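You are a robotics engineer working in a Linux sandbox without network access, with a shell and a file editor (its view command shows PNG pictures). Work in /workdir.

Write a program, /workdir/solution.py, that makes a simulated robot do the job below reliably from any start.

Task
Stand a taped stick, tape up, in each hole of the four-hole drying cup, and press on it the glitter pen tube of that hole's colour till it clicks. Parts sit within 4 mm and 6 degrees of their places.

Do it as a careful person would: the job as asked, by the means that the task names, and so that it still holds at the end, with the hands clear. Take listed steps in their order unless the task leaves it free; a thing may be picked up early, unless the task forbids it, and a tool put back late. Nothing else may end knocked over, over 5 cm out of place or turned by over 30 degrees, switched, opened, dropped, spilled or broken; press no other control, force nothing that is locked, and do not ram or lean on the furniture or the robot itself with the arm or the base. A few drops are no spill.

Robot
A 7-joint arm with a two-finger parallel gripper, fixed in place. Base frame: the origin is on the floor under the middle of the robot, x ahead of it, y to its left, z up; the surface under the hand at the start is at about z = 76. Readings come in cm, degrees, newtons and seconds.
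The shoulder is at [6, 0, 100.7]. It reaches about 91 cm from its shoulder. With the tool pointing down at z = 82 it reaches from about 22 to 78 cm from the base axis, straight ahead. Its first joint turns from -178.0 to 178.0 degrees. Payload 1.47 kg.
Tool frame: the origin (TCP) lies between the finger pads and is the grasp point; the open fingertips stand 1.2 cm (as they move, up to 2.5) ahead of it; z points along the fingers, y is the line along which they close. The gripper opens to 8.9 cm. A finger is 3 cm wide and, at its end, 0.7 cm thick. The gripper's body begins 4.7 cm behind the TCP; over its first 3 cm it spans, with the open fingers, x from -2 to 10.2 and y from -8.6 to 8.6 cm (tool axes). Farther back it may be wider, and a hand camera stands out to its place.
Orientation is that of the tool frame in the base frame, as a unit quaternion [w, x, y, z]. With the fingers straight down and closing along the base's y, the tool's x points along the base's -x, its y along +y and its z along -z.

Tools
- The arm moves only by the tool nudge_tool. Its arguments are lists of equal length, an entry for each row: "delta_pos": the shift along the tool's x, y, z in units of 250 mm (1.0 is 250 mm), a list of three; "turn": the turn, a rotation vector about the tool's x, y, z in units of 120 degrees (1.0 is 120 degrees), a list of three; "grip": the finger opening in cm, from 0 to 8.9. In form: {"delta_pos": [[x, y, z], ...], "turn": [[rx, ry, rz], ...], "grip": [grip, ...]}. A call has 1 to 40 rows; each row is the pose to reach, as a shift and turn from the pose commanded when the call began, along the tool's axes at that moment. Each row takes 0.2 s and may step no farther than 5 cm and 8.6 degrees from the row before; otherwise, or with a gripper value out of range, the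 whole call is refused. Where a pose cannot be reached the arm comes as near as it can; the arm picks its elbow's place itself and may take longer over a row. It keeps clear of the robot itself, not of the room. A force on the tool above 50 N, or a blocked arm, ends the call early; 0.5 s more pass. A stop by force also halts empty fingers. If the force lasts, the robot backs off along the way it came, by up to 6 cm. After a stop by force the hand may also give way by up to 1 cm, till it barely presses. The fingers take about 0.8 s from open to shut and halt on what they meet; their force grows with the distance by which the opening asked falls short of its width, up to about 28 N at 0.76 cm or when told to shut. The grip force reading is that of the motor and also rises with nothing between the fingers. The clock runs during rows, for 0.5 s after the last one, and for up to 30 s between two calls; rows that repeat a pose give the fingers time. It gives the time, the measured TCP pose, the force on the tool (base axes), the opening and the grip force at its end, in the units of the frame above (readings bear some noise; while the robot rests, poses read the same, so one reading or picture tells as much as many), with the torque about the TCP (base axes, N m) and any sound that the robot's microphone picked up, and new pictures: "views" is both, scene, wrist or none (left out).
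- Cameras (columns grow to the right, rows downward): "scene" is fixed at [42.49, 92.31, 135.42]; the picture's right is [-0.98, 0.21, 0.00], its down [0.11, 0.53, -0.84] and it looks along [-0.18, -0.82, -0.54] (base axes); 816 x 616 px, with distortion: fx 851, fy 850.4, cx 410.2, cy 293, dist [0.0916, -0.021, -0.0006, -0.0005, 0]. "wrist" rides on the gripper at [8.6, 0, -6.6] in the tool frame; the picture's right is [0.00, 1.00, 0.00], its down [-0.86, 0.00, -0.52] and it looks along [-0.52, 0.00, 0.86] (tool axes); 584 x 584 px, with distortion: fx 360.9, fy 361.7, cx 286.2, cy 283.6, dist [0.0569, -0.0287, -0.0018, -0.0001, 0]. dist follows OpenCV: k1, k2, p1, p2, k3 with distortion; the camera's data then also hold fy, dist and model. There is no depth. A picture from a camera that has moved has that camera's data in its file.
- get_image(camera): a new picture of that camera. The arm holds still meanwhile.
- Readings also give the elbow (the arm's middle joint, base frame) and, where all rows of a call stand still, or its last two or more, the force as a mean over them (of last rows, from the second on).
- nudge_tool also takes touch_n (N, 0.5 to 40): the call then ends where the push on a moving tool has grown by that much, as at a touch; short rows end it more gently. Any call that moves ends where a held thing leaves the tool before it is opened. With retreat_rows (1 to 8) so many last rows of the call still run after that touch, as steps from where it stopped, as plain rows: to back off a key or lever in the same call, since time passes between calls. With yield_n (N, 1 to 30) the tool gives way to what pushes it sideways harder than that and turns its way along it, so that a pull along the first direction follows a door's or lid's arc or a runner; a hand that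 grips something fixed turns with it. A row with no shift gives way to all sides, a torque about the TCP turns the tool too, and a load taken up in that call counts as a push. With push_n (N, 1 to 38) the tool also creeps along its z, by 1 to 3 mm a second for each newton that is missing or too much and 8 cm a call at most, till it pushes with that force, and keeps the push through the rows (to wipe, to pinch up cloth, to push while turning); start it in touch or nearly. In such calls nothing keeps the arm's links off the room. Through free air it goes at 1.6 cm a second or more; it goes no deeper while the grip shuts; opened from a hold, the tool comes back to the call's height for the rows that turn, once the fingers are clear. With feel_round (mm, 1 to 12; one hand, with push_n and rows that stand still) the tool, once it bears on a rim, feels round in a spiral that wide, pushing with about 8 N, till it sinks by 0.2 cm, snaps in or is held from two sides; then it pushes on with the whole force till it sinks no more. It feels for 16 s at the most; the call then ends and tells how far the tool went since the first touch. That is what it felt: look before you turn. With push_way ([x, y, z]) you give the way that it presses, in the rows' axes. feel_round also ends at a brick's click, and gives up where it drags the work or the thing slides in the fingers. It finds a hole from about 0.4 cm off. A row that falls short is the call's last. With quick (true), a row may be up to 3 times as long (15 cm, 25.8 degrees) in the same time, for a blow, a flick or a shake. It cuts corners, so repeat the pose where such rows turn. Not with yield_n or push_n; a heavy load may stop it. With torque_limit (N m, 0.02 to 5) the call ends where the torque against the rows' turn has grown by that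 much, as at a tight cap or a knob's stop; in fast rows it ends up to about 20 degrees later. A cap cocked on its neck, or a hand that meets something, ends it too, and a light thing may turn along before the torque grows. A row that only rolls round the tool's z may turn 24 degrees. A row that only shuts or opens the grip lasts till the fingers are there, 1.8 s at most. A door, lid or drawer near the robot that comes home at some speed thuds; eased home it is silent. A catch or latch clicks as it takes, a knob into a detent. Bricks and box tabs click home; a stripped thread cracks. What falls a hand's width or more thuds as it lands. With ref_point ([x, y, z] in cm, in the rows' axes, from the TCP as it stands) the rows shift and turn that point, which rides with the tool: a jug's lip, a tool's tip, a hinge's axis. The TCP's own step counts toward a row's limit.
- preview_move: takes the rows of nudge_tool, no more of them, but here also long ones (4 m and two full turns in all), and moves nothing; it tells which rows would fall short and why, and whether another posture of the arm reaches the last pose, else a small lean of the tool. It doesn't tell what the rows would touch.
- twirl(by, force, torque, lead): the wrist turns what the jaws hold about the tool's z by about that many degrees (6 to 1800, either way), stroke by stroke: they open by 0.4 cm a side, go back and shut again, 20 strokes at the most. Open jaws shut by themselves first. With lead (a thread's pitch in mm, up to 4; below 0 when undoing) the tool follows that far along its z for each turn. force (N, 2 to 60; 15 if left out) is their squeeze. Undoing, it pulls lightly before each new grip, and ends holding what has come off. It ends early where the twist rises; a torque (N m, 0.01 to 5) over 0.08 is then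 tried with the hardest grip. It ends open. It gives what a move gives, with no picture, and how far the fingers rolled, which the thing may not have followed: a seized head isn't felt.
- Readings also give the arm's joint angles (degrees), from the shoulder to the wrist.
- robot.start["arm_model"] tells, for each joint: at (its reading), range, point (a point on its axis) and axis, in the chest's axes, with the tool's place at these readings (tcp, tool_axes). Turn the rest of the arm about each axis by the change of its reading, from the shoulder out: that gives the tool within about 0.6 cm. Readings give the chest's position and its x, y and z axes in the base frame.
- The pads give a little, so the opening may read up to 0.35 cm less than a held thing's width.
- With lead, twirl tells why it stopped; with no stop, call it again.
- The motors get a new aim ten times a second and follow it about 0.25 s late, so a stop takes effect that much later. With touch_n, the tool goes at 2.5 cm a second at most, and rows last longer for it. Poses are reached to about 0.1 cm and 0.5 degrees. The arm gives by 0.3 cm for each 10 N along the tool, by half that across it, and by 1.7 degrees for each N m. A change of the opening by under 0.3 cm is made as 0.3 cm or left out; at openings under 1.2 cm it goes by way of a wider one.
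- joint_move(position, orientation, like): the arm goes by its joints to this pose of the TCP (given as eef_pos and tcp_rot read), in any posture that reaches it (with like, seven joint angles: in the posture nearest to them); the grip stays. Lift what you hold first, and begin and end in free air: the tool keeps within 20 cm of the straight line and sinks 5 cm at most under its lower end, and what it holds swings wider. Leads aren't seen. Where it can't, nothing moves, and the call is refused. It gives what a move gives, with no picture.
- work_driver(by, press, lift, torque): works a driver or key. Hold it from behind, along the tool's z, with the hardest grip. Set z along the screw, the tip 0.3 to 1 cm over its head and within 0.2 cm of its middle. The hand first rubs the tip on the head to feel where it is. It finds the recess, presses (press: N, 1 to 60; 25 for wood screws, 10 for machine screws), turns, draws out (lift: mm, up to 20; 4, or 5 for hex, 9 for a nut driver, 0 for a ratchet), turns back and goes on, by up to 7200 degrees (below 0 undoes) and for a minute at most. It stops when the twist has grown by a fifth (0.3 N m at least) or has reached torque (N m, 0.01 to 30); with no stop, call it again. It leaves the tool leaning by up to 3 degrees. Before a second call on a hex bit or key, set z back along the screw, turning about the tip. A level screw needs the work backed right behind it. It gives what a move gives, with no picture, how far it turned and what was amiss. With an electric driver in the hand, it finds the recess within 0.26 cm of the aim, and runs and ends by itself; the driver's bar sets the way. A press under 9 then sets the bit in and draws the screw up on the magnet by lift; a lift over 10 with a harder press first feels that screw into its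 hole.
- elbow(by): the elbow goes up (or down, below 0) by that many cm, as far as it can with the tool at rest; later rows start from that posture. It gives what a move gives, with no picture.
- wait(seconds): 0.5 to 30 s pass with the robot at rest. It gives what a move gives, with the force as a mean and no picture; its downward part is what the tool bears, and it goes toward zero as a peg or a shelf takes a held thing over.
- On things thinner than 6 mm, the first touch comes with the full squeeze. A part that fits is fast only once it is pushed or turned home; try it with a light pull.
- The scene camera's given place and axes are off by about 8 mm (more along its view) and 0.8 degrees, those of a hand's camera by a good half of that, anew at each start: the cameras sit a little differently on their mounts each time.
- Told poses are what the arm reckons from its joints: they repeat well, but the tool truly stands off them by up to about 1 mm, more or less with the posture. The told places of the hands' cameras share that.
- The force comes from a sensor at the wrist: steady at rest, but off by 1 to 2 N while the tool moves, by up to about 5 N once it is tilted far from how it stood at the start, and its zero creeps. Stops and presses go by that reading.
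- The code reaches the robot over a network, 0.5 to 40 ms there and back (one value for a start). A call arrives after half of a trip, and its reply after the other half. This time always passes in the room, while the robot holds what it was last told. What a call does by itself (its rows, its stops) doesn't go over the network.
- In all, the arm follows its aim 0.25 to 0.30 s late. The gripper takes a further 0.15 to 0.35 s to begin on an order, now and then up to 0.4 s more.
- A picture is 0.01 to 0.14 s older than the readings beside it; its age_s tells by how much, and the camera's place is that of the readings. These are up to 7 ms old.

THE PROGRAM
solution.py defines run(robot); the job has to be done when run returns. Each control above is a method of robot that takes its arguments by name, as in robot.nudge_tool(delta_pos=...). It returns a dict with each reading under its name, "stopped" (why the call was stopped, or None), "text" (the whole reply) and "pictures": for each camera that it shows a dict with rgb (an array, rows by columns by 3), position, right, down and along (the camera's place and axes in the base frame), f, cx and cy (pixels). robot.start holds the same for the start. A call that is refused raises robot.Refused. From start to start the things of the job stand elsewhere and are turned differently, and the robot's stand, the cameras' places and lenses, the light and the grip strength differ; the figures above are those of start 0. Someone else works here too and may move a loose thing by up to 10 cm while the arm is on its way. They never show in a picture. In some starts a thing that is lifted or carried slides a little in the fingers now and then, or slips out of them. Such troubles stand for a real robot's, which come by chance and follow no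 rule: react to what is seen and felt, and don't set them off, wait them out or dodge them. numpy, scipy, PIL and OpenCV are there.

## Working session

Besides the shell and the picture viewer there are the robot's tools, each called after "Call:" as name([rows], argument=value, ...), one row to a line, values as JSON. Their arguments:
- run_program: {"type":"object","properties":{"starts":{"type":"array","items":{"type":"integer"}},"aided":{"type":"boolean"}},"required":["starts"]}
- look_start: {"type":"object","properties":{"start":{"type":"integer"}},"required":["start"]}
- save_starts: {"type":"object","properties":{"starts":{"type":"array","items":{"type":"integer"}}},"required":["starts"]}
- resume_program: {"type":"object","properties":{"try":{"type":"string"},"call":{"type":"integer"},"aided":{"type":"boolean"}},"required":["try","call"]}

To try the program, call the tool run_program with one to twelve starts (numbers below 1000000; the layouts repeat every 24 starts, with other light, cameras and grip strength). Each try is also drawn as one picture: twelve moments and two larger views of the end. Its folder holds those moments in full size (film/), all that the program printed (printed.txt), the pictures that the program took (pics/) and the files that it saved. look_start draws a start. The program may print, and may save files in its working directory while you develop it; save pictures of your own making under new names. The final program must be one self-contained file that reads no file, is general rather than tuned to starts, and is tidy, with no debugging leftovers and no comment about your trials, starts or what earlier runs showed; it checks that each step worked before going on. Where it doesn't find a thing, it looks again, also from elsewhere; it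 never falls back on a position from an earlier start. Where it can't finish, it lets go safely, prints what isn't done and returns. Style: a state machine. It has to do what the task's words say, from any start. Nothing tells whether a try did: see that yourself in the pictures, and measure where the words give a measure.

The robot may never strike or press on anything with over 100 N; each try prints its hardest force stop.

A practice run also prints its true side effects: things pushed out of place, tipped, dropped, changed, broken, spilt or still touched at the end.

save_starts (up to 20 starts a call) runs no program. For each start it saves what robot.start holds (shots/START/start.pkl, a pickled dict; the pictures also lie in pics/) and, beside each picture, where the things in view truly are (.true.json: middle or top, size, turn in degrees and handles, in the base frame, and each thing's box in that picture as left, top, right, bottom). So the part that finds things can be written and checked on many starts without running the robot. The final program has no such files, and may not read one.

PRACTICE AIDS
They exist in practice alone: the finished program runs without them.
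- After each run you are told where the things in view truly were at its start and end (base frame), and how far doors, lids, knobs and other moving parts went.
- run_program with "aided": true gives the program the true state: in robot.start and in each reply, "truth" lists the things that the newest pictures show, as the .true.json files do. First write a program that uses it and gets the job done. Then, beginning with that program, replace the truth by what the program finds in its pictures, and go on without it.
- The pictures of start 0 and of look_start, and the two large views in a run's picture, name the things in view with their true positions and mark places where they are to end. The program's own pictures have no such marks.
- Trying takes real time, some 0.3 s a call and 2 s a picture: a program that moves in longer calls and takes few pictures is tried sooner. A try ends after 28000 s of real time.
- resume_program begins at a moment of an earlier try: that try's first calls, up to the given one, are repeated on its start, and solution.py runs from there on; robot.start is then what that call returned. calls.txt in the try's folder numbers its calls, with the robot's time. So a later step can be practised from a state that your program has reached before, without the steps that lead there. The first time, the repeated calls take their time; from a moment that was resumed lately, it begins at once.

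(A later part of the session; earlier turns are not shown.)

```bash
cd /workdir && cat src/b_vision.py
```

```text
# ---------------------------------------------------------------- pictures

class Optics:
    """What is learnt about the wrist camera: its offset on the mount, and its black and white."""

    def __init__(self):
        self.mount = np.zeros(6)
        self.black, self.white = np.zeros(3), np.full(3, 255.0)


class View:
    """One picture, with the camera's model and the pixels that the fingers do not hide."""

    def __init__(self, reply, camera, optics):
        picture = reply["pictures"][camera]
        self.rgb = cv2.GaussianBlur(picture["rgb"].astype(np.float32), (0, 0), 0.6)
        self.told_pos = np.array(picture["position"], float)
        self.told_rot = Rotation.from_matrix(
            np.column_stack([picture["right"], picture["down"], picture["along"]])).as_matrix()
        self.matrix = np.array([[picture["f"], 0, picture["cx"]],
                                [0, picture.get("fy", picture["f"]), picture["cy"]], [0, 0, 1.0]])
        self.dist = np.array(picture.get("dist", np.zeros(5)), float)
        self.apply(optics)
        self.free = np.zeros(self.rgb.shape[:2], np.float32)
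        self.free[2:-2, 2:-2] = 1
        if camera == "wrist":
            pos, rot = pose_of(reply)
            for box in corners(hand_boxes(reply["width"])[:6]):
                hull = cv2.convexHull(self.project(pos + box @ rot.T).astype(np.int32))
                cv2.fillConvexPoly(self.free, hull, 0)
                cv2.polylines(self.free, [hull], True, 0, 9)

    def place(self, mount):
        self.pos = self.told_pos + self.told_rot @ mount[:3]
        self.rot = self.told_rot @ turn(mount[3:], 1.0)

    def apply(self, optics):
        """Colours become (red against cyan, yellow against blue, lightness), with the lid as white."""
        self.place(optics.mount)
        r, g, b = np.moveaxis(100 * (self.rgb - optics.black) / (optics.white - optics.black), -1, 0)
        self.colour = np.dstack([r - (g + b) / 2, 0.866 * (g - b), (r + g + b) / 3]).astype(np.float32)

    def project(self, points):
        c = (points - self.pos) @ self.rot
        x, y = np.moveaxis(np.clip(c[..., :2] / np.maximum(c[..., 2:], 1e-3), -1.5, 1.5), -1, 0)
        k1, k2, p1, p2, k3 = self.dist
        r2 = x * x + y * y
        gain = 1 + r2 * (k1 + r2 * (k2 + r2 * k3))
        bent = np.stack([x * gain + 2 * p1 * x * y + p2 * (r2 + 2 * x * x),
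                         y * gain + 2 * p2 * x * y + p1 * (r2 + 2 * y * y)], -1)
        return bent * self.matrix.diagonal()[:2] + self.matrix[:2, 2]

    def on_plane(self, pixels, z):
        xy = cv2.undistortPoints(pixels.reshape(-1, 1, 2), self.matrix, self.dist).reshape(-1, 2)
        rays = np.c_[xy, np.ones(len(xy))] @ self.rot.T
        return self.pos + rays * (z - self.pos[2]) / rays[:, 2:]

    def sees(self, pixels):
        return sample(self.free, pixels) > 0.99


def pose_of(reply):
    w, x, y, z = reply["tcp_rot"]
    return np.array(reply["eef_pos"], float), Rotation.from_quat([x, y, z, w]).as_matrix()


def sample(image, pixels):
    flat = pixels.reshape(-1, 2).astype(np.float32)
    width = 512 if len(flat) > 512 else max(len(flat), 1)
    padded = np.concatenate([flat, np.zeros((width - len(flat) % width, 2), np.float32)])
    values = cv2.remap(image, padded.reshape(-1, width, 2), None, cv2.INTER_LINEAR,
                       borderMode=cv2.BORDER_REPLICATE)
    return values.reshape(-1, *image.shape[2:])[:len(flat)].reshape(pixels.shape[:-1] + image.shape[2:])


def tint(colour, hue, spread, chroma):
    """0 to 1: how clearly a colour lies within a spread of a hue."""
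    near = np.clip((spread - np.abs(wrap(bearing(colour) - hue))) / 8 + 0.5, 0, 1)
    return near * np.clip(np.hypot(colour[..., 0], colour[..., 1]) / chroma - 0.5, 0, 1)


def colour_at(views, points):
    """The median colour of some points, over the views that show them."""
    seen = [sample(v.colour, px)[v.sees(px)] for v in views for px in [v.project(points)]]
    seen = np.concatenate(seen)
    return np.median(seen, 0) if len(seen) else np.zeros(3)


def plan_view(views, points):
    """The colours of a level grid, as a median over views, which leaves out what stands above it."""
    layers = [np.where(v.sees(px)[..., None], sample(v.colour, px), np.inf)
              for v in views for px in [v.project(points)]]
    layers = np.sort(layers, 0)
    count = np.isfinite(layers).sum(0, keepdims=True)
    middle = sum(np.take_along_axis(layers, np.maximum(k, 0), 0)[0] for k in ((count - 1) // 2, count // 2)) / 2
    return np.where(count[0] > 0, middle, 0), count[0, ..., 0] > 0


def peaks(score, points, count, apart):
    """Indices of the best scores that lie apart from each other."""
    score, found = score.copy(), []
    for _ in range(count):
        found.append(np.unravel_index(score.argmax(), score.shape))
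        score[flat_distance(points, points[found[-1]]) < apart] = -np.inf
    return found


# ---------------------------------------------------------------- finding the cup

def holes_of(cup, circle=HOLE_CIRCLE):
    """The four holes of a cup (x, y, yaw)."""
    return level(cup, LID) + circle * heading(cup[2] + 90.0 * np.arange(4))


def cup_candidates(view, centre, half):
    """Places where a white disc with four darker rings shows, the likeliest first."""
    step, yaws = 0.3, np.arange(0, 90, 10.0)
    points, patch = grid(centre, half, step, LID), grid((0, 0), 5.4, step, LID)
    pixels, whiteness = view.project(points), view.rgb.min(2)
    plan = np.where(view.sees(pixels), sample(whiteness, pixels), np.percentile(whiteness, 10))
    scores = []
    for yaw in yaws:
        model = (flat_distance(patch, np.zeros(2)) < CUP_RADIUS).astype(np.float32)
        model[flat_distance(patch[:, :, None], holes_of((0, 0, yaw))).min(-1) < RING_RADIUS] = -0.5
        scores.append(cv2.matchTemplate(plan.astype(np.float32), cv2.GaussianBlur(model, (0, 0), 0.7),
                                        cv2.TM_CCOEFF_NORMED))
    scores, rim = np.array(scores), len(patch) // 2
    points, best = points[rim:-rim, rim:-rim], scores.max(0)
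    return [np.array([*points[i][:2], yaws[scores[:, i[0], i[1]].argmax()]])
            for i in peaks(best, points, 3, 4.0) if best[i] > 0.4]


def ring_edges(view, holes, reach):
    """Pixels on the outer edges of the rings, and the ring that each belongs to."""
    spokes, radii = heading(np.arange(0, 360, 7.5)), RING_RADIUS + np.arange(-reach - 0.1, reach + 0.101, 0.025)
    pixels = view.project(holes[:, None, None] + spokes[:, None] * radii[:, None])
    whiteness = sample(view.rgb, pixels).min(-1)
    rise = whiteness[..., 8:] - whiteness[..., :-8]
    peak = rise.max(-1)
    weight = np.maximum(rise - peak[..., None] / 2, 0)
    weight *= np.abs(np.arange(rise.shape[-1]) - rise.argmax(-1)[..., None]) < 8
    radius = weight @ radii[4:-4] / np.maximum(weight.sum(-1), 1e-6)
    good = view.sees(pixels).all(-1) & (peak > np.maximum(np.percentile(peak, 85, 1, keepdims=True) / 2, 12))
    return np.nonzero(good)[0], view.project((holes[:, None] + spokes * radius[..., None])[good])


CupFit = namedtuple("CupFit", "cup edges share")


def fit_cup(view, cup, stiffness=(0.02, 0.02, 0.005, 2.0, 1.0)):
    """Fit the rings near a guess. The share is that of all ring edges which were seen and agree."""
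    guess = x = np.array([*cup, HOLE_CIRCLE, RING_RADIUS])
    for reach in (0.45, 0.3, 0.2):
        edges = ring, pixels = ring_edges(view, holes_of(x, x[3]), reach)
        if len(ring) < 12:
            return CupFit(cup, edges, 0.0)
        points = view.on_plane(pixels, LID)
        fit = least_squares(
            lambda x: np.r_[flat_distance(points, holes_of(x, x[3])[ring]) - x[4], (x - guess) * stiffness],
            x, loss="cauchy", f_scale=0.04, x_scale=[1, 1, 20, 1, 1])
        x = fit.x
    return CupFit(x[:3], edges, (np.abs(fit.fun[:-5]) < 0.08).sum() / 192)


def detect_cup(view, centre, half):
    loose = (0, 0, 0, 0.1, 0.1)
    fits = [fit_cup(view, cup, loose) for cup in cup_candidates(view, centre, half)]
    return max(fits, key=lambda fit: fit.share, default=CupFit(None, None, 0.0))


def ring_order(views, cup):
    """For each colour of RING_HUES, the number of the hole that has it."""
    rim = heading(np.arange(0, 360, 15.0))
    hues = np.array([bearing(colour_at(views, hole + rim)) for hole in holes_of(cup)])
    cost = wrap(np.array(list(RING_HUES.values()))[:, None] - hues) ** 2
    return dict(zip(RING_HUES, linear_sum_assignment(cost)[1]))


def calibrate(views, fits):
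    """The camera's offset on its mount and the cup's pose that explain all views, and the misfit."""
    def misfit(x):
        errors = [0.05 * x[:6], 2.0 * x[9:10]]
        for view, fit in zip(views, fits):
            view.place(x[:6])
            ring, pixels = fit.edges
            ring = (ring + int(round((fit.cup[2] - fits[0].cup[2]) / 90))) % 4
            errors.append(flat_distance(view.on_plane(pixels, LID + x[9]), holes_of(x[6:9])[ring]) - x[10])
        return np.concatenate(errors)

    fit = least_squares(misfit, np.r_[np.zeros(6), fits[0].cup, 0, RING_RADIUS], loss="soft_l1",
                        f_scale=0.05, x_scale=[1] * 8 + [20, 1, 1])
    return fit.x[:6], fit.x[6:9], np.percentile(np.abs(fit.fun), 90)


# ---------------------------------------------------------------- finding sticks and tubes

def find_blocks(views, centre, z):
    """Wooden rectangles of the blocks' size on a darker ground, the likeliest first."""
    step, yaws = 0.3, np.arange(0, 180, 3.0)
    points, patch = grid(centre, 48, step, z), grid((0, 0), 10.8, step, 0)
    wood = np.clip(plan_view(views, points)[0] @ heading(WOOD_HUE) / 25, 0, 1).astype(np.float32)
    scores = []
    for yaw in yaws:
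        outside = (np.abs(patch @ heading(yaw + np.array([0, 90.0])).T) - BLOCK_HALF).max(-1)
        cover = np.clip(0.5 - outside / step, 0, 1)
        inner, outer = cover * (outside > -2), (1 - cover) * (outside < 1.2)
        scores.append(cv2.filter2D(wood, -1, (inner / inner.sum() - outer / outer.sum()).astype(np.float32)))
    scores = np.array(scores)
    best = scores.max(0)
    return [Block(points[i], yaws[scores[:, i[0], i[1]].argmax()])
            for i in peaks(best, points, 3, 9.0) if best[i] > 0.4]


def find_sticks(views, centre):
    """Sticks whose blue tape shows at the height that it has in the stick block."""
    points = grid(centre, 42, 0.25, 0)
    total = count = 0
    for view in views:
        tape = tint(view.colour, TAPE_HUE, 25, 20).astype(np.float32)
        for depth in (0.5, 1.5, 2.5):
            pixels = view.project(points + (STICK.stock_top - depth) * UP)
            seen = view.sees(pixels)
            total, count = total + seen * sample(tape, pixels), count + seen
    score = cv2.GaussianBlur(total / np.maximum(count, 9), (0, 0), 0.8)
    return [Rod(STICK, level(points[i], STICK.stock_top)) for i in peaks(score, points, 4, 2.5) if score[i] > 0.55]


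def outline(view, rod):
    """Points round a rod's silhouette, their distances from its tip, and their normals in the picture."""
    kind, sight = rod.kind, unit(rod.middle - view.pos)
    side = unit(np.cross(rod.axis, sight))
    lengthwise = np.cross(sight, side)                      # toward the top, as the camera sees it
    across = np.cross(side, rod.axis) * np.sign(np.cross(side, rod.axis) @ lengthwise)
    arc = heading(np.linspace(0, 180, 13))[:, :2]
    rim, rim_normals = arc @ np.array([side, across]), arc @ np.array([side, lengthwise])
    along = np.linspace(0, kind.length - ROUNDING, 58)[1:-1]
    spine = rod.tip + along[:, None] * rod.axis
    flank = np.where(along > kind.length - TAPE_LENGTH, kind.radius, kind.tip_radius)[:, None] * side
    crown = rod.top - ROUNDING * rod.axis + (kind.radius - ROUNDING) * rim + ROUNDING * rim_normals
    points = np.r_[spine + flank, crown, (spine - flank)[::-1], rod.tip - kind.tip_radius * rim]
    pixels = view.project(points)
    normals = unit((np.roll(pixels, -1, 0) - np.roll(pixels, 1, 0))[:, ::-1] * [1, -1])
    normals *= np.sign((normals * (pixels - pixels.mean(0))).sum())
    return points, np.r_[along, np.full(13, kind.length), along[::-1], np.zeros(13)], normals


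def edge_strength(view, points, normals, half_at):
    pixels = view.project(points)
    jump = np.linalg.norm(sample(view.rgb, pixels + 1.3 * normals) - sample(view.rgb, pixels - 1.3 * normals), axis=-1)
    return jump / (jump + half_at)


def best_shift(score, reach):
    """The level shift, up to a reach, that scores best, and its score."""
    best = np.zeros(3)
    for half, step in ((reach, 0.06), (0.06, 0.015)):
        shifts = grid(best, half, step, 0).reshape(-1, 3)
        scores = score(shifts)
        best = shifts[scores.argmax()]
    return best, scores.max()


def fit_standing(views, rod, reach):
    """Shift an upright rod so that the outline of its upper part lies on edges. Also gives the score."""
    parts = []
    for view in views:
        points, along, normals = outline(view, rod)
        used = (along > rod.kind.length - TAPE_LENGTH) & view.sees(view.project(points))
        if used.sum() >= 10:
            parts.append((view, points[used], normals[used], np.where(along[used] == rod.kind.length, 2.0, 1.0)))
    if not parts:
        return rod, 0.0
    shift, score = best_shift(lambda shifts: np.mean(
        [np.average(edge_strength(view, points + shifts[:, None], normals, 30), 1, weights)
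         for view, points, normals, weights in parts], 0), reach)
    return rod.moved(shift), score


def hue_of(views, rod):
    return bearing(colour_at(views, rod.top - np.linspace(0, 2.5, 8)[:, None] * rod.axis))


def find_tubes(views, block, wanted):
    """The tubes on a block's pegs, by colour; wanted gives the hue to expect of each."""
    found = []
    for slot in SLOTS:
        rod, score = fit_standing(views, Rod(TUBE, level(block.centre + slot * heading(block.yaw), TUBE.stock_top)), 0.6)
        rod.hue = hue_of(views, rod)
        trace("slot", rod.top, rod.hue, score)
        if score > 0.3:
            found.append(rod)
    gaps = np.abs(wrap(np.array(list(wanted.values()))[:, None] - [rod.hue for rod in found]))
    names = list(wanted)
    return {names[i]: found[k] for i, k in zip(*linear_sum_assignment(gaps ** 2)) if gaps[i, k] < 28}


def fit_held_tip(view, rod, reach):
    """Swing an upright held rod about its top so that the outline of its tip lies on edges."""
    points, along, normals = outline(view, rod)
    used = along < 4.0
    swing, end = 1 - along[used, None] / rod.kind.length, along[used] == 0

    def score(shifts):
        strength = edge_strength(view, points[used] + shifts[:, None] * swing, normals[used], 20)
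        return 0.6 * strength[:, end].mean(1) + 0.4 * strength[:, ~end].mean(1)

    shift, best = best_shift(score, reach)
    return Rod(rod.kind, rod.top, rod.top - rod.tip - shift, rod.hue), best


# ---------------------------------------------------------------- finding a part that has fallen

def looks_like(colour, rod):
    """0 to 1: whether colours could belong to this part."""
    if rod.kind is TUBE:
        return tint(colour, rod.hue, 22, 8)
    chroma, light = np.hypot(colour[..., 0], colour[..., 1]), colour[..., 2]
    white = np.clip((light - 28) / 10, 0, 1) * np.clip((0.45 * light - chroma) / 6, 0, 1)
    return np.maximum(white, tint(colour, TAPE_HUE, 25, 15))


def change(before, after):
    """0 to 1: where two pictures from the same pose differ by more than a shift of a pixel or so."""
    near = np.ones((3, 3), np.uint8)
    gap = np.maximum(after.colour - cv2.dilate(before.colour, near), cv2.erode(before.colour, near) - after.colour)
    return np.clip(np.linalg.norm(np.maximum(gap, 0), axis=-1) / 6 - 0.7, 0, 1)


def blank_out(view, rods):
    """Mark the pixels on some rods as telling nothing."""
    for rod in rods:
        hull = cv2.convexHull(view.project(outline(view, rod)[0]).astype(np.int32))
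        cv2.fillConvexPoly(view.free, hull, 0)
        cv2.polylines(view.free, [hull], True, 0, 5)


def support(masks, points):
    """The mean of (view, mask) pairs at points in space, over the views that show each."""
    total = count = 0
    for view, mask in masks:
        pixels = view.project(points)
        seen = view.sees(pixels)
        total, count = total + seen * sample(mask, pixels), count + seen
    return total / np.maximum(count, 2.5)


def find_fallen(masks, rod, centre):
    """The rod, lying any way, that the masks support best, and that support."""
    length, floor = rod.kind.length, TABLE + rod.kind.tip_radius
    masks = [(view, cv2.dilate(mask.astype(np.float32), np.ones((3, 3), np.uint8))) for view, mask in masks]
    layers = (grid(centre, 40, 0.4, z).reshape(-1, 3) for z in np.arange(floor, LID + 14, 0.6))
    cloud = np.concatenate([layer[support(masks, layer) > 0.6] for layer in layers])
    if len(cloud) < 2:
        return rod, 0.0
    a, b = cloud[np.random.default_rng(0).integers(len(cloud), size=(2, 60000))]
    usable = np.nonzero(np.abs(np.linalg.norm(b - a, axis=1) - 0.65 * length) < 0.35 * length)[0][:4000]
    if not len(usable):
        return rod, 0.0
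    count = int(2 * length)
    lines = ((a + b) / 2)[usable, None] + unit(b - a)[usable, None] * np.linspace(-length, length, 2 * count + 1)[:, None]
    evidence = np.where(lines[..., 2] > TABLE - 0.3, support(masks, lines), -1)
    sums = np.cumsum(evidence, 1)
    score = (sums[:, count:] - sums[:, :-count]) / count
    line, start = np.unravel_index(score.argmax(), score.shape)
    return rod.through(lines[line, start + 1], lines[line, start + count]), score.max()


def fit_rod(views, rod, reach):
    """Move a rod freely in space till its outline lies on edges and its inside has its colour."""
    likeness = [looks_like(view.colour, rod).astype(np.float32) for view in views]

    def score(tip_shifts, top_shifts):
        total = count = 0
        for view, like in zip(views, likeness):
            points, along, normals = outline(view, rod)
            share = along[:, None] / rod.kind.length
            used = view.sees(view.project(points))
            points = (points + tip_shifts[:, None] * (1 - share) + top_shifts[:, None] * share)[:, used]
            inside = sample(like, view.project(points) - 2.0 * normals[used])
            total += (edge_strength(view, points, normals[used], 30) * (0.3 + 0.7 * inside)).sum(1)
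            count += used.sum()
        return total / max(count, 1)

    best = 0.0
    for half in (reach, reach / 2, reach / 4, reach / 8, reach / 16):
        side = unit(np.cross(rod.axis, UP + [0.01, 0, 0]))
        across = grid((0, 0), half, half / 5, 0).reshape(-1, 3)[:, :2] @ np.array([side, np.cross(side, rod.axis)])
        slide, still = np.linspace(-2 * half, 2 * half, 41)[:, None] * rod.axis, np.zeros_like(across)
        for tip_shifts, top_shifts in ((across, across), (across, still), (still, across), (across, -across), (slide, slide)):
            scores = score(tip_shifts, top_shifts)
            k, best = scores.argmax(), scores.max()
            rod = rod.through(rod.tip + tip_shifts[k], rod.top + top_shifts[k])
    return rod, best
```

```bash
cd /workdir && cat src/c_arm.py src/e_job.py
```

```text
# ---------------------------------------------------------------- the arm

class Arm:
    """Straight moves in the base frame. It keeps the commanded pose and the part that it holds."""

    def __init__(self, robot):
        self.robot, self.reply, self.optics = robot, robot.start, Optics()
        self.pos, self.rot = pose_of(self.reply)
        self.grip = min(self.reply["width"], WIDE_OPEN)
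        self.held = None        # a Rod in the tool frame

    @property
    def measured(self):
        return pose_of(self.reply)[0]

    @property
    def push(self):
        """How hard the tool presses down."""
        return self.reply["contact_force"][2]

    def heard(self, *sounds):
        lines = [line for line in self.reply["text"].splitlines() if line.startswith("heard")]
        return any(sound in line for line in lines for sound in sounds)

    def held_now(self):
        """The held part in the base frame."""
        return self.held.moved(self.measured, self.rot)

    def rows(self, poses):
        return {"delta_pos": [(self.rot.T @ (p - self.pos) / 25).tolist() for p, _ in poses],
                "turn": [(Rotation.from_matrix(self.rot.T @ r).as_rotvec(degrees=True) / 120).tolist()
                         for _, r in poses],
                "grip": [float(self.grip)] * len(poses)}

    def move(self, pos=None, rot=None, grip=None, step=None, rest=0, **options):
        """Go straight to a pose, then rest for some rows. Tells whether nothing stopped the move."""
        goal = (self.pos if pos is None else pos, self.rot if rot is None else rot)
        self.grip = self.grip if grip is None else grip
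        step = step or (2.5 if self.held else 4.0)
        poses = between((self.pos, self.rot), goal, step, 5.0 if self.held else 7.0) + [goal] * rest
        options.setdefault("views", "none")
        for first in range(0, len(poses), 36):
            batch = poses[first:first + 36]
            self.reply = self.robot.nudge_tool(**self.rows(batch), **options)
            self.settle(batch)
            if self.reply["stopped"]:
                return False
        return True

    def settle(self, poses):
        """Take over the pose that a call ended in, and notice a part that has slipped out."""
        pos, rot = pose_of(self.reply)
        self.pos, self.rot = poses[-1]
        if self.reply["stopped"]:
            self.pos, self.rot = pos, min(poses, key=lambda pose: np.linalg.norm(pose[0] - pos))[1]
        elif np.linalg.norm(self.reply["contact_force"]) < 4 and np.linalg.norm(pos - self.pos) > 0.3:
            self.pos = pos
        if Rotation.from_matrix(rot.T @ self.rot).magnitude() > np.radians(1.2):
            self.rot = rot
        if self.held and (self.reply["width"] < self.held.kind.radius or "left the tool" in (self.reply["stopped"] or "")):
            self.held = None
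            raise Dropped()

    def reach(self, pos, rot=None, **options):
        """A move through free air, which has to arrive."""
        if not self.move(pos, rot, **options) or np.linalg.norm(self.measured - pos) > 1.5:
            raise Stuck("the hand did not get to its place")

    def look(self):
        self.move(rest=2, views="wrist")
        return View(self.reply, "wrist", self.optics)

    def release(self, width):
        self.held = None
        self.move(grip=width)


# ---------------------------------------------------------------- the job

class State(Enum):
    FIND_CUP = auto()
    CALIBRATE = auto()
    SURVEY = auto()
    NEXT_PART = auto()
    PICK = auto()
    CARRY = auto()
    INSERT = auto()
    RELEASE = auto()
    SEARCH = auto()
    VERIFY = auto()
    DONE = auto()


class Job:
    def __init__(self, robot):
        self.robot, self.arm = robot, Arm(robot)
        self.cup, self.hole_number = None, {}
        self.blocks = {}                  # kind -> Block
        self.sticks, self.tubes = [], {}  # parts still in stock
        self.placed = {}                  # (kind, colour) -> Rod
        self.abandoned = set()
        self.task = self.rod = None       # (kind, colour) in work, and its part
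        self.tries = {}

    # ------------------------------------------------------------ the scene

    def hole(self, colour):
        return holes_of(self.cup)[self.hole_number[colour]]

    def home(self, task):
        """A part as it stands when it is done."""
        kind, colour = task
        return Rod(kind, level(self.hole(colour), kind.mouth - kind.depth + kind.length),
                   hue=TAPE_HUE if kind is STICK else self.hues[colour])

    def obstacles(self):
        """Points on everything that stands on the table, each with a radius, but for the part in work."""
        rods = self.sticks + list(self.tubes.values()) + [self.home(task) for task in self.placed]
        clouds = [(rod.points(), rod.kind.radius) for rod in rods if rod is not self.rod]
        if self.cup is not None:
            rim = level(self.cup, 0) + (CUP_RADIUS - 0.5) * heading(np.arange(0, 360, 15.0))
            clouds += [(rim + z * UP, 0.5) for z in np.arange(LID - 0.5, TABLE, -2.0)]
        for block in self.blocks.values():
            spots = np.array(list(product(np.linspace(-1, 1, 17), np.linspace(-1, 1, 7)))) * (BLOCK_HALF - 0.5)
            clouds.append((block.centre - 0.5 * UP + spots @ heading(block.yaw + np.array([0, 90.0])), 0.5))
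        points = [cloud for cloud, _ in clouds] or [np.zeros((1, 3))]
        return np.concatenate(points), np.concatenate([np.full(len(cloud), r) for cloud, r in clouds] or [[0]])

    def clearance(self, poses, width, held=None):
        """The least gap that the hand, and a part in it, leave to the things in any of these poses."""
        points, radii = self.obstacles()
        boxes, least = hand_boxes(width), np.inf
        for pos, rot in poses:
            local = (points - pos) @ rot
            beyond = np.maximum(boxes[:, None, 0] - local, local - boxes[:, None, 1])
            gaps = (np.linalg.norm(np.maximum(beyond, 0), axis=-1) + np.minimum(beyond.max(-1), 0)).min(0)
            if held:
                gaps = np.minimum(gaps, distance_to_rod(local, held) - held.kind.radius)
            least = min(least, (gaps - radii).min())
        return least

    def travel(self, pos, rot):
        """Rise, cross and come down to a pose, by the lowest route that is clear of the things."""
        arm = self.arm
        aside = heading(bearing(pos - arm.pos) + 90)
        floor = max(pos[2], arm.pos[2])
        for z, detour in product([floor] + [z for z in (TABLE + 28, TABLE + 35, TABLE + 45) if z > floor], (0, 12, -12)):
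            first, last = [(pulled_in(level(p, z), r), r) for p, r in ((arm.pos, arm.rot), (pos, rot))]
            legs = [first, last]
            if detour:
                middle, middle_rot = between(first, last, np.inf, np.inf)[0][0] / 2 + first[0] / 2, first[1]
                legs.insert(1, (pulled_in(middle + detour * aside, middle_rot), middle_rot))
            crossing = [pose for a, b in zip(legs, legs[1:]) for pose in between(a, b, 1.5, 8.0)]
            if self.clearance(crossing, arm.reply["width"], arm.held) > 1.0:
                for p, r in legs + [(pos, rot)]:
                    if np.linalg.norm(p - arm.pos) > 0.05 or not np.allclose(r, arm.rot, atol=0.005):
                        arm.reach(p, r)
                return
        raise Stuck("no clear way")

    def look_from(self, pos, rot):
        self.travel(pulled_in(pos, rot), rot)
        return self.arm.look()

    def tried(self, what, limit):
        """Count an attempt at something; tells whether there have now been too many."""
        self.tries[what] = self.tries.get(what, 0) + 1
        return self.tries[what] > limit

    # ------------------------------------------------------------ the states

    def find_cup(self):
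        """Take a hint from the fixed camera, and sweep round with the hand's camera till the cup shows."""
        arm = self.arm
        arm.reach(pulled_in(level(arm.pos, max(arm.pos[2], TABLE + 38)), arm.rot), grip=WIDE_OPEN)
        arm.reach(arm.pos, arm.rot @ turn(UP, -arm.reply["joint angles"][6]))
        hints = cup_candidates(View(self.robot.start, "scene", Optics()), SHOULDER, 85)[:1]
        spots = [level(hint, 0) - 10 * heading(azimuth_of(level(hint, 0))) for hint in hints]
        spots += [SHOULDER + 48 * heading(azimuth_of(arm.pos) + a) for a in (0, -35, -70, -105, 35, 70)]
        for spot in spots:
            view = self.look_from(level(spot, TABLE + 38), frame(azimuth_of(spot)))
            fit = detect_cup(view, view.pos, 45)
            if fit.share > 0.6:
                self.cup = fit.cup
                return State.CALIBRATE
        print("The drying cup was not found.")
        return State.DONE

    def calibrate(self):
        """Look at the cup from several sides to learn how the camera sits on the hand."""
        centre = level(self.cup, 0)
        views, fits = [], []
        for swing, back, height, lean in ((0, 10, 38, 25), (55, 4, 28, 25), (0, 10, 28, 40),
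                                          (-55, 4, 28, 25), (0, 1, 33, 15)):
            azimuth = azimuth_of(centre) + swing
            view = self.look_from(level(centre - back * heading(azimuth), TABLE + height), frame(azimuth, lean))
            fit = detect_cup(view, centre, 20)
            trace("calib view", fit.cup, fit.share)
            if fit.share > 0.6:
                views.append(view)
                fits.append(fit)
        mount, cup, misfit = calibrate(views, fits) if len(views) >= 4 else (None, None, np.inf)
        trace("mount", mount, cup, misfit)
        if misfit > 0.1:
            if self.tried("calibrate", 2):
                print("The camera could not be calibrated on the cup.")
                return State.DONE
            return State.FIND_CUP
        optics, self.cup = self.arm.optics, cup
        optics.mount, optics.black = mount, np.percentile(views[0].rgb, 0.5, (0, 1))
        views[0].place(mount)
        lid = views[0].project(level(cup, LID) + heading(np.arange(0, 360, 15.0)))
        optics.white = np.median(sample(views[0].rgb, lid), 0)
        for view in views:
            view.apply(optics)
        self.hole_number = ring_order(views, cup)
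        self.hues = dict(RING_HUES)
        return State.SURVEY

    def survey_poses(self):
        centre = level(self.cup, 0)
        azimuth, radius = azimuth_of(centre), flat_distance(centre, SHOULDER)
        return [(level(SHOULDER + max(radius - back, 36) * heading(azimuth + swing), TABLE + 37), frame(azimuth + swing, lean))
                for swing, back, lean in ((0, 2, 20), (22, 5, 25), (22, 18, 42), (0, 18, 42), (-22, 18, 42), (-22, 5, 25))]

    def survey(self):
        """Find the blocks and the parts that stand in them."""
        self.arm.move(grip=WIDE_OPEN)
        self.stations = self.survey_poses()
        self.before = views = [self.look_from(*pose) for pose in self.stations]
        self.sticks = [fit_standing(views, rod, 0.4)[0] for rod in find_sticks(views, self.cup)]
        trace("sticks", [s.top for s in self.sticks])
        for block in find_blocks(views, self.cup, STICK_BLOCK_TOP):
            if any(flat_distance(rod.top, block.centre) < 7.5 for rod in self.sticks):
                self.blocks[STICK] = block
                break
        wanted = {colour: hue for colour, hue in self.hues.items() if (TUBE, colour) not in self.placed}
        options = [(find_tubes(views, block, wanted), block) for block in find_blocks(views, self.cup, PEG_BLOCK_TOP)
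                   if STICK not in self.blocks or flat_distance(block.centre, self.blocks[STICK].centre) > 6]
        self.tubes, self.blocks[TUBE] = max(options, key=lambda option: len(option[0]))
        self.hues.update({colour: rod.hue for colour, rod in self.tubes.items()})
        self.first_stock = self.sticks + list(self.tubes.values())
        trace("tubes", *[(c, t.top, round(float(t.hue))) for c, t in self.tubes.items()])
        return State.NEXT_PART

    def next_part(self):
        """Sticks first, then tubes; the hole farthest from the stock first, so that none is in the way."""
        for kind in (STICK, TUBE):
            todo = [c for c in RING_HUES if (kind, c) not in self.placed and (kind, c) not in self.abandoned
                    and (kind is STICK or (STICK, c) in self.placed)]
            if todo:
                colour = max(todo, key=lambda c: flat_distance(self.hole(c), self.blocks[kind].centre))
                self.task = (kind, colour)
                if kind is STICK:
                    self.rod = min(self.sticks, key=lambda rod: flat_distance(rod.top, self.cup), default=None)
                else:
                    self.rod = self.tubes.get(colour)
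                return State.PICK if self.rod else State.SEARCH
        return State.VERIFY

    def pick(self):
        """Look twice at a standing part, take it by its upper end and draw it out."""
        arm, rod = self.arm, self.rod
        opening = 2 * rod.kind.radius + 1.7
        arm.move(grip=opening)

        def room(azimuth):
            rot = frame(azimuth)
            poses = [(rod.top + back * -heading(azimuth) + above * UP, rot) for back, above in ((7, 9), (1, 5), (0, -GRIP_DEPTH))]
            return min(self.clearance(poses, opening), 0.5) - (0 if in_reach(*poses[1]) else 5)

        azimuth = max(azimuth_of(rod.top) + np.array([0, 15, -15, 30, -30, 45, -45.0]), key=room)
        trace("room", room(azimuth), azimuth - azimuth_of(rod.top))
        rot, seen = frame(azimuth), rod
        for back, above, reach in ((7, 9, 0.7), (1, 5, 0.4)):
            view = self.look_from(seen.top - back * heading(azimuth) + above * UP, rot)
            seen, score = fit_standing([view], seen, reach)
            trace("look", seen.top, score, hue_of([view], seen), rod.hue)
            if score < 0.3 or abs(wrap(hue_of([view], seen) - rod.hue)) > 30:
                return State.SEARCH
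        arm.reach(seen.top + 3.5 * UP)
        if not arm.move(arm.pos + seen.top - GRIP_DEPTH * UP - arm.measured, step=1.0, touch_n=5):
            raise Stuck("the fingers met something")
        arm.move(grip=0)
        if abs(arm.reply["width"] - 2 * rod.kind.radius) > 0.3:
            raise Stuck("the fingers did not close on the part")
        self.sticks = [other for other in self.sticks if other is not rod]
        self.tubes = {colour: other for colour, other in self.tubes.items() if other is not rod}
        arm.held = seen.moved(-arm.measured).moved(rot=arm.rot.T)
        arm.held.top[1] = 0
        arm.reach(arm.pos + 4.5 * UP, step=1.0)
        return State.CARRY

    def carry(self):
        """Bring the part beside the cup, measure its tip and the cup, and hold it over its place."""
        arm, (kind, colour) = self.arm, self.task
        hole = self.hole(colour)
        rot = frame(azimuth_of(hole))
        height = TUBE.mouth + (1.5 if kind is STICK else 2.2)
        way = unit(level(self.blocks[kind].centre - level(self.cup, 0), 0))
        offset = rot @ arm.held.tip
        self.travel(pulled_in(level(self.cup, height) + 9 * way - offset, rot), rot)
        view = arm.look()
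        fit = fit_cup(view, self.cup)
        rod, score = fit_held_tip(view, arm.held_now(), 0.5)
        trace("beside", fit.cup - self.cup, fit.share, "tip", rod.tip - arm.held_now().tip, score)
        if fit.share < 0.3:
            raise Stuck("the cup is not where it was")
        self.cup = fit.cup
        arm.held = rod.moved(-arm.measured).moved(rot=arm.rot.T)
        offset, hole = rot @ arm.held.tip, self.hole(colour)
        arm.reach(level(hole + 3 * way, height) - offset)
        arm.reach(level(hole, height) - offset)
        arm.reach(level(hole, kind.mouth + 1.4) - offset)
        view = arm.look()
        fit = fit_cup(view, self.cup)
        trace("hover", holes_of(fit.cup)[self.hole_number[colour]] - hole, fit.share)
        arm.move(arm.pos + level(hole, kind.mouth + 0.7) - arm.held_now().tip)
        trace("aim", arm.held_now().tip)
        return State.INSERT

    def insert(self):
        arm, (kind, colour) = self.arm, self.task
        arm.move(arm.pos - (kind.depth + 1.3) * UP, step=0.5, touch_n=5)
        left = arm.held_now().tip[2] - (kind.mouth - kind.depth)
        trace("inserted", left, arm.reply["contact_force"])
        if left > 1.0:
            raise Stuck("the part did not go in")
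        if kind is TUBE:
            start = arm.pos
            for _ in range(7):
                if arm.heard("snap", "click"):
                    break
                arm.move(arm.pos - 0.35 * UP, rest=2)
            trace("pressed", arm.heard("snap"), arm.push)
            arm.move(start)
        return State.RELEASE

    def release(self):
        arm, (kind, colour) = self.arm, self.task
        arm.release(2 * kind.radius + 1.2)
        self.placed[self.task] = rod = self.home(self.task)
        arm.reach(arm.pos + 4.0 * UP, step=2.0)
        view = self.look_from(rod.top - 3 * heading(azimuth_of(rod.top)) + 5 * UP, arm.rot)
        seen, score = fit_standing([view], rod, 0.4)
        trace("placed", seen.top - rod.top, score, hue_of([view], seen), rod.hue)
        return State.NEXT_PART

    def look_down(self, spot):
        """A picture from above a spot, from as low as the things allow."""
        rot = frame(azimuth_of(spot), 31)
        for z in TABLE + np.array([17, 21, 25, 30, 36.0]):
            pos = pulled_in(level(spot - 4 * heading(azimuth_of(spot)), z), rot)
            if self.clearance([(pos + rise * UP, rot) for rise in (0, 4, 8, 12)], WIDE_OPEN) > 1.5:
                break
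        return self.look_from(pos, rot)

    def search(self):
        self.arm.move(grip=WIDE_OPEN, rest=10)
        views = [self.look_from(*pose) for pose in self.stations]
        known = self.first_stock + [self.home(task) for task in self.placed]
        masks = []
        for before, view in zip(self.before, views):
            blank_out(view, known)
            masks.append((view, change(before, view) * looks_like(view.colour, self.rod)))
        rod, score = find_fallen(masks, self.rod, self.cup)
        trace("fallen", rod.tip, rod.top, score)
        if score > 0.4:
            side = heading(bearing(rod.axis) + 90)
            views = [self.look_down(rod.middle + d) for d in (8 * side, 14 * rod.axis, -8 * side, -14 * rod.axis)]
            rod, score = fit_rod(views, rod, 1.0)
            trace("fitted", rod.tip, rod.top, score)
        self.before = [self.look_from(*pose) for pose in self.stations] if score > 0.4 else views
        self.abandoned.add(self.task)
        return State.NEXT_PART

    def verify(self):
        views = [self.look_from(*pose) for pose in self.stations[3:4]]
        for task in self.placed:
            if task[0] is TUBE:
                seen, score = fit_standing(views, self.home(task), 0.5)
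                trace("verify", task[1], seen.top - self.home(task).top, score, hue_of(views, seen))
        print("placed", len(self.placed))
        return State.DONE

    def run(self):
        state = State.FIND_CUP
        while state is not State.DONE:
            trace("STATE", state.name, self.task and (self.task[0].name, self.task[1]))
            try:
                state = getattr(self, state.name.lower())()
            except Dropped:
                state = State.SEARCH


def run(robot):
    Job(robot).run()
```

```bash
cd /workdir && cat dev/harness.py dev/hook_drop.py dev/build.py dev/logs.py; cat /tmp/h.py; ls runs | tail -20; ls runs/010_start50
```

```text
# ======== development harness ========
import pickle as _pickle, traceback as _tb, time as _time
np.set_printoptions(precision=2, suppress=True, linewidth=200)
_out = open('out.txt', 'w'); _log = []
def _fmt(a):
    if isinstance(a, (float, np.floating)): return '%.2f' % a
    return str(a).replace('np.float64', '').replace('np.float32', '').replace('array', '')
def trace(*a):
    _out.write('%d ' % (len(_log) - 1) + ' '.join(_fmt(x) for x in a) + '\n'); _out.flush()
class _Spy:
    def __init__(s, robot):
        s._r = robot; s.start = robot.start; s.Refused = robot.Refused; s._note('start', {}, robot.start)
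    def _note(s, name, kw, r):
        c = dict(r); c['pictures'] = {k: dict(p, rgb=cv2.imencode('.png', p['rgb'])[1].tobytes()) for k, p in r.get('pictures', {}).items()}
        c['_kw'] = {k: v for k, v in kw.items() if k not in ('delta_pos', 'turn', 'grip')}
        _log.append((name, c))
        h = [l for l in r['text'].split('\n') if l.startswith('heard')]
        if (r.get('stopped') and 'touch_n' not in kw) or (h and 'snap' not in h[0]): trace('EVENT', r.get('stopped'), h, r.get('eef_pos'))
    def __getattr__(s, name):
        def call(**kw):
            _before(s, name, kw)
            r = getattr(s._r, name)(**kw); s._note(name, kw, r); return r
        return call
def _before(spy, name, kw): pass
def _make(spy): return Job(spy)
#HOOK
def run(robot):
    global _job
    spy = _Spy(robot); t0 = _time.process_time()
    try:
        _job = _make(spy); _job.run()
    except Exception as e:
        trace('ERROR', _tb.format_exc()); print('ERROR', repr(e))
    finally:
        trace('END clock', _log[-1][1].get('clock'), 'cpu', _time.process_time() - t0)
        _pickle.dump(_log, open('log.pkl', 'wb'))
# practice only: lets chosen parts go at a random row of the carry
import inspect as _inspect
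_rng = np.random.default_rng(int(abs(_time.time() * 1000)) % 2 ** 31 if SEED is None else SEED)
_plan = {}
def _drop_call(s, **kw):
    j = _job; r = s._r
    key = j.task
    stack = [f.function for f in _inspect.stack()[:8]]
    if j.arm.held and 'carry' in stack and WANT(j):
        if key not in _plan: _plan[key] = int(_rng.integers(2, 24))
        n = len(kw['grip'])
        if 0 <= _plan[key] < n and 'touch_n' not in kw:
            k = _plan[key]; _plan[key] = -1
            kw = {a: list(kw[a][:k + 1]) for a in ('delta_pos', 'turn', 'grip')}
            kw['grip'][-1] = 2.4
            r.nudge_tool(views='none', **kw)
            out = r.nudge_tool(delta_pos=[[0, 0, 0]], turn=[[0, 0, 0]], grip=[0], views='none')
            out['stopped'] = 'HOOK: the held thing left the tool'
            s._note('nudge_tool', kw, out); return out
        if _plan[key] >= n: _plan[key] -= n
    out = r.nudge_tool(**kw); s._note('nudge_tool', kw, out); return out
_Spy.nudge_tool = _drop_call
"""build.py dev [hook] | final"""
import sys,glob,re
src=''.join(open(f).read() for f in sorted(glob.glob('/workdir/src/*.py')))
if sys.argv[1]=='dev':
    h=open('/workdir/dev/harness.py').read()
    if len(sys.argv)>2: h=h.replace('#HOOK',open(sys.argv[2]).read())
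    open('/workdir/solution.py','w').write(src+h)
else:
    src=''.join(l for l in src.splitlines(True) if not l.strip().startswith('trace('))
    if sys.argv[1]=='final': open('/workdir/solution.py','w').write(src)
open('/workdir/dev/sol.py','w').write(''.join(open(f).read() for f in sorted(glob.glob('/workdir/src/*.py')))+"\nTR=[False]\ndef trace(*a):\n    if TR[0]: print(*a)\n")
import pickle,cv2,numpy as np
def load(d):
    L=pickle.load(open(d+'/log.pkl','rb'))
    for t,r in L:
        for c in r.get('pictures',{}).values():
            if isinstance(c['rgb'],bytes): c['rgb']=cv2.imdecode(np.frombuffer(c['rgb'],np.uint8),1)
    return L
def sheet(ims,cols,path):
    h,w=ims[0].shape[:2];rows=(len(ims)+cols-1)//cols
    W=np.zeros((rows*h,cols*w,3),np.uint8)
    for k,i in enumerate(ims): W[(k//cols)*h:(k//cols+1)*h,(k%cols)*w:(k%cols+1)*w]=i
    cv2.imwrite(path,W[...,::-1])
SEED = None
def WANT(j): return j.task[0] is TUBE or len(j.placed) == 3
# practice only: lets chosen parts go at a random row of the carry
import inspect as _inspect
_rng = np.random.default_rng(int(abs(_time.time() * 1000)) % 2 ** 31 if SEED is None else SEED)
_plan = {}
def _drop_call(s, **kw):
    j = _job; r = s._r
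    key = j.task
    stack = [f.function for f in _inspect.stack()[:8]]
    if j.arm.held and 'carry' in stack and WANT(j):
        if key not in _plan: _plan[key] = int(_rng.integers(2, 24))
        n = len(kw['grip'])
        if 0 <= _plan[key] < n and 'touch_n' not in kw:
            k = _plan[key]; _plan[key] = -1
            kw = {a: list(kw[a][:k + 1]) for a in ('delta_pos', 'turn', 'grip')}
            kw['grip'][-1] = 2.4
            r.nudge_tool(views='none', **kw)
            out = r.nudge_tool(delta_pos=[[0, 0, 0]], turn=[[0, 0, 0]], grip=[0], views='none')
            out['stopped'] = 'HOOK: the held thing left the tool'
            s._note('nudge_tool', kw, out); return out
        if _plan[key] >= n: _plan[key] -= n
    out = r.nudge_tool(**kw); s._note('nudge_tool', kw, out); return out
_Spy.nudge_tool = _drop_call
007_start34
007_start35
008_start1
008_start36
008_start37
008_start38
008_start39
008_start40
008_start41
008_start42
008_start43
008_start45
008_start46
008_start47
009_start48
009_start49
010_start50
010_start53
010_start56
010_start61
calls.txt
film
film.png
log.pkl
out.txt
pics
printed.txt
solution.py
```

```bash
cd /workdir && for s in 50 53; do echo == $s; cat runs/010_start$s/out.txt | cut -c1-200 | grep -v "^[0-9]* \(look\|room\|calib\|slot\|hover\|aim\|beside\|placed\|inserted\)" ; done
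```

```text
== 50
0 STATE FIND_CUP None
4 STATE CALIBRATE None
16 mount [-0.28  0.4  -0.28  0.37  0.56 -0.26] [49.06 33.58 58.18] 0.02
16 STATE SURVEY None
30 sticks [([36.14, 53.79, 93.1 ]), ([37.54, 49.85, 93.1 ]), ([40.39, 41.95, 93.1 ]), ([38.96, 45.91, 93.1 ])]
30 tubes ('red', ([67.21, 15.4 , 91.8 ]), 0) ('orange', ([62.33, 27.03, 91.8 ]), 17) ('yellow', ([63.9 , 23.14, 91.8 ]), 43) ('teal', ([65.56, 19.3 , 91.8 ]), 170)
30 STATE NEXT_PART None
30 STATE PICK ('stick', 'red')
41 STATE CARRY ('stick', 'red')
49 STATE INSERT ('stick', 'red')
50 STATE RELEASE ('stick', 'red')
55 STATE NEXT_PART ('stick', 'red')
55 STATE PICK ('stick', 'yellow')
66 STATE CARRY ('stick', 'yellow')
74 STATE INSERT ('stick', 'yellow')
75 STATE RELEASE ('stick', 'yellow')
80 STATE NEXT_PART ('stick', 'yellow')
80 STATE PICK ('stick', 'orange')
91 STATE CARRY ('stick', 'orange')
99 STATE INSERT ('stick', 'orange')
100 STATE RELEASE ('stick', 'orange')
105 STATE NEXT_PART ('stick', 'orange')
105 STATE PICK ('stick', 'teal')
116 STATE CARRY ('stick', 'teal')
118 EVENT HOOK: the held thing left the tool [] [42.44, 42.46, 111.49]
118 STATE SEARCH ('stick', 'teal')
132 fallen [36.5 49.1 77.9] [41.57 33.87 81.71] 1.00
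142 fitted [36.46 48.84 80.08] [41.81 33.23 80.23] 0.69
155 STATE NEXT_PART ('stick', 'teal')
155 STATE PICK ('tube', 'orange')
166 STATE CARRY ('tube', 'orange')
170 EVENT HOOK: the held thing left the tool ['heard: thud'] [52.96, 34.1, 109.66]
170 STATE SEARCH ('tube', 'orange')
184 fallen [49.31 39.69 76.6 ] [61.12 32.18 76.6 ] 0.79
195 fitted [49.18 39.74 77.18] [60.7  31.8  76.73] 0.55
208 STATE NEXT_PART ('tube', 'orange')
208 STATE PICK ('tube', 'yellow')
219 STATE CARRY ('tube', 'yellow')
221 EVENT HOOK: the held thing left the tool [] [56.16, 27.98, 109.6]
221 STATE SEARCH ('tube', 'yellow')
235 fallen [56.2  27.31 77.16] [56.2  27.98 91.14] 0.91
247 fitted [55.74 27.62 77.2 ] [55.94 27.75 91.2 ] 0.43
260 STATE NEXT_PART ('tube', 'yellow')
260 STATE PICK ('tube', 'red')
271 STATE CARRY ('tube', 'red')
273 EVENT HOOK: the held thing left the tool [] [63.95, 18.87, 109.81]
273 STATE SEARCH ('tube', 'red')
287 fallen [62.62 18.49 77.76] [50.76 25.79 76.39] 1.00
298 fitted [61.98 18.43 78.44] [50.04 25.53 76.7 ] 0.55
311 STATE NEXT_PART ('tube', 'red')
311 STATE VERIFY ('tube', 'red')
313 END clock 457.40 cpu 10.49
== 53
0 STATE FIND_CUP None
4 STATE CALIBRATE None
16 mount [-0.48 -0.52  0.51 -0.01  0.58 -0.3 ] [39.99 36.53  4.17] 0.03
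16 STATE SURVEY None
30 sticks [([34.46, 49.08, 93.1 ]), ([26.7 , 52.33, 93.1 ]), ([22.85, 54.02, 93.1 ]), ([30.57, 50.73, 93.1 ])]
30 tubes ('red', ([61.8 , 22.12, 91.8 ]), 0) ('orange', ([54.44, 32.42, 91.8 ]), 20) ('yellow', ([56.93, 28.99, 91.8 ]), 48) ('teal', ([59.42, 25.58, 91.8 ]), 174)
30 STATE NEXT_PART None
30 STATE PICK ('stick', 'orange')
41 STATE CARRY ('stick', 'orange')
49 STATE INSERT ('stick', 'orange')
50 STATE RELEASE ('stick', 'orange')
55 STATE NEXT_PART ('stick', 'orange')
55 STATE PICK ('stick', 'teal')
66 STATE CARRY ('stick', 'teal')
74 STATE INSERT ('stick', 'teal')
75 STATE RELEASE ('stick', 'teal')
80 STATE NEXT_PART ('stick', 'teal')
80 STATE PICK ('stick', 'red')
91 STATE CARRY ('stick', 'red')
99 STATE INSERT ('stick', 'red')
100 STATE RELEASE ('stick', 'red')
105 STATE NEXT_PART ('stick', 'red')
105 STATE PICK ('stick', 'yellow')
116 STATE CARRY ('stick', 'yellow')
118 EVENT HOOK: the held thing left the tool [] [24.62, 52.53, 111.47]
118 STATE SEARCH ('stick', 'yellow')
132 fallen [20.06 46.45 76.27] [32.44 35.56 77.02] 0.99
143 fitted [20.21 46.62 76.6 ] [32.78 35.93 76.63] 0.74
156 STATE NEXT_PART ('stick', 'yellow')
156 STATE PICK ('tube', 'red')
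167 STATE CARRY ('tube', 'red')
170 EVENT HOOK: the held thing left the tool [] [48.12, 32.41, 109.6]
170 STATE SEARCH ('tube', 'red')
184 fallen [48.83 32.46 78.28] [47.59 32.46 92.23] 0.92
196 fitted [48.18 32.24 76.28] [48.09 32.41 90.28] 0.45
209 STATE NEXT_PART ('tube', 'red')
209 STATE PICK ('tube', 'orange')
220 STATE CARRY ('tube', 'orange')
227 EVENT HOOK: the held thing left the tool [] [40.21, 33.49, 108.91]
227 STATE SEARCH ('tube', 'orange')
241 fallen [ 39.81  33.51 106.41] [40.79 33.02 92.45] 0.94
243 EVENT stopped in row 4: the force on the tool passed its limit at 58 N (the readings are from after the stop); the commanded pose is now the measured one ['heard: snap'] [41.84, 38.08, 102.68]
243 ERROR Traceback (most recent call last):
  File "solution.py", line 1019, in run
    _job = _make(spy); _job.run()
                       ~~~~~~~~^^
  File "solution.py", line 956, in run
    state = getattr(self, state.name.lower())()
  File "solution.py", line 935, in search
    views = [self.look_down(rod.middle + d) for d in (8 * side, 14 * rod.axis, -8 * side, -14 * rod.axis)]
             ~~~~~~~~~~~~~~^^^^^^^^^^^^^^^^
  File "solution.py", line 921, in look_down
    return self.look_from(pos, rot)
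           ~~~~~~~~~~~~~~^^^^^^^^^^
  File "solution.py", line 727, in look_from
    self.travel(pulled_in(pos, rot), rot)
    ~~~~~~~~~~~^^^^^^^^^^^^^^^^^^^^^^^^^^
  File "solution.py", line 722, in travel
    arm.reach(p, r)
    ~~~~~~~~~^^^^^^
  File "solution.py", line 632, in reach
    raise Stuck("the hand did not get to its place")
<run_path>.Stuck: the hand did not get to its place

243 END clock 338.40 cpu 7.64
```

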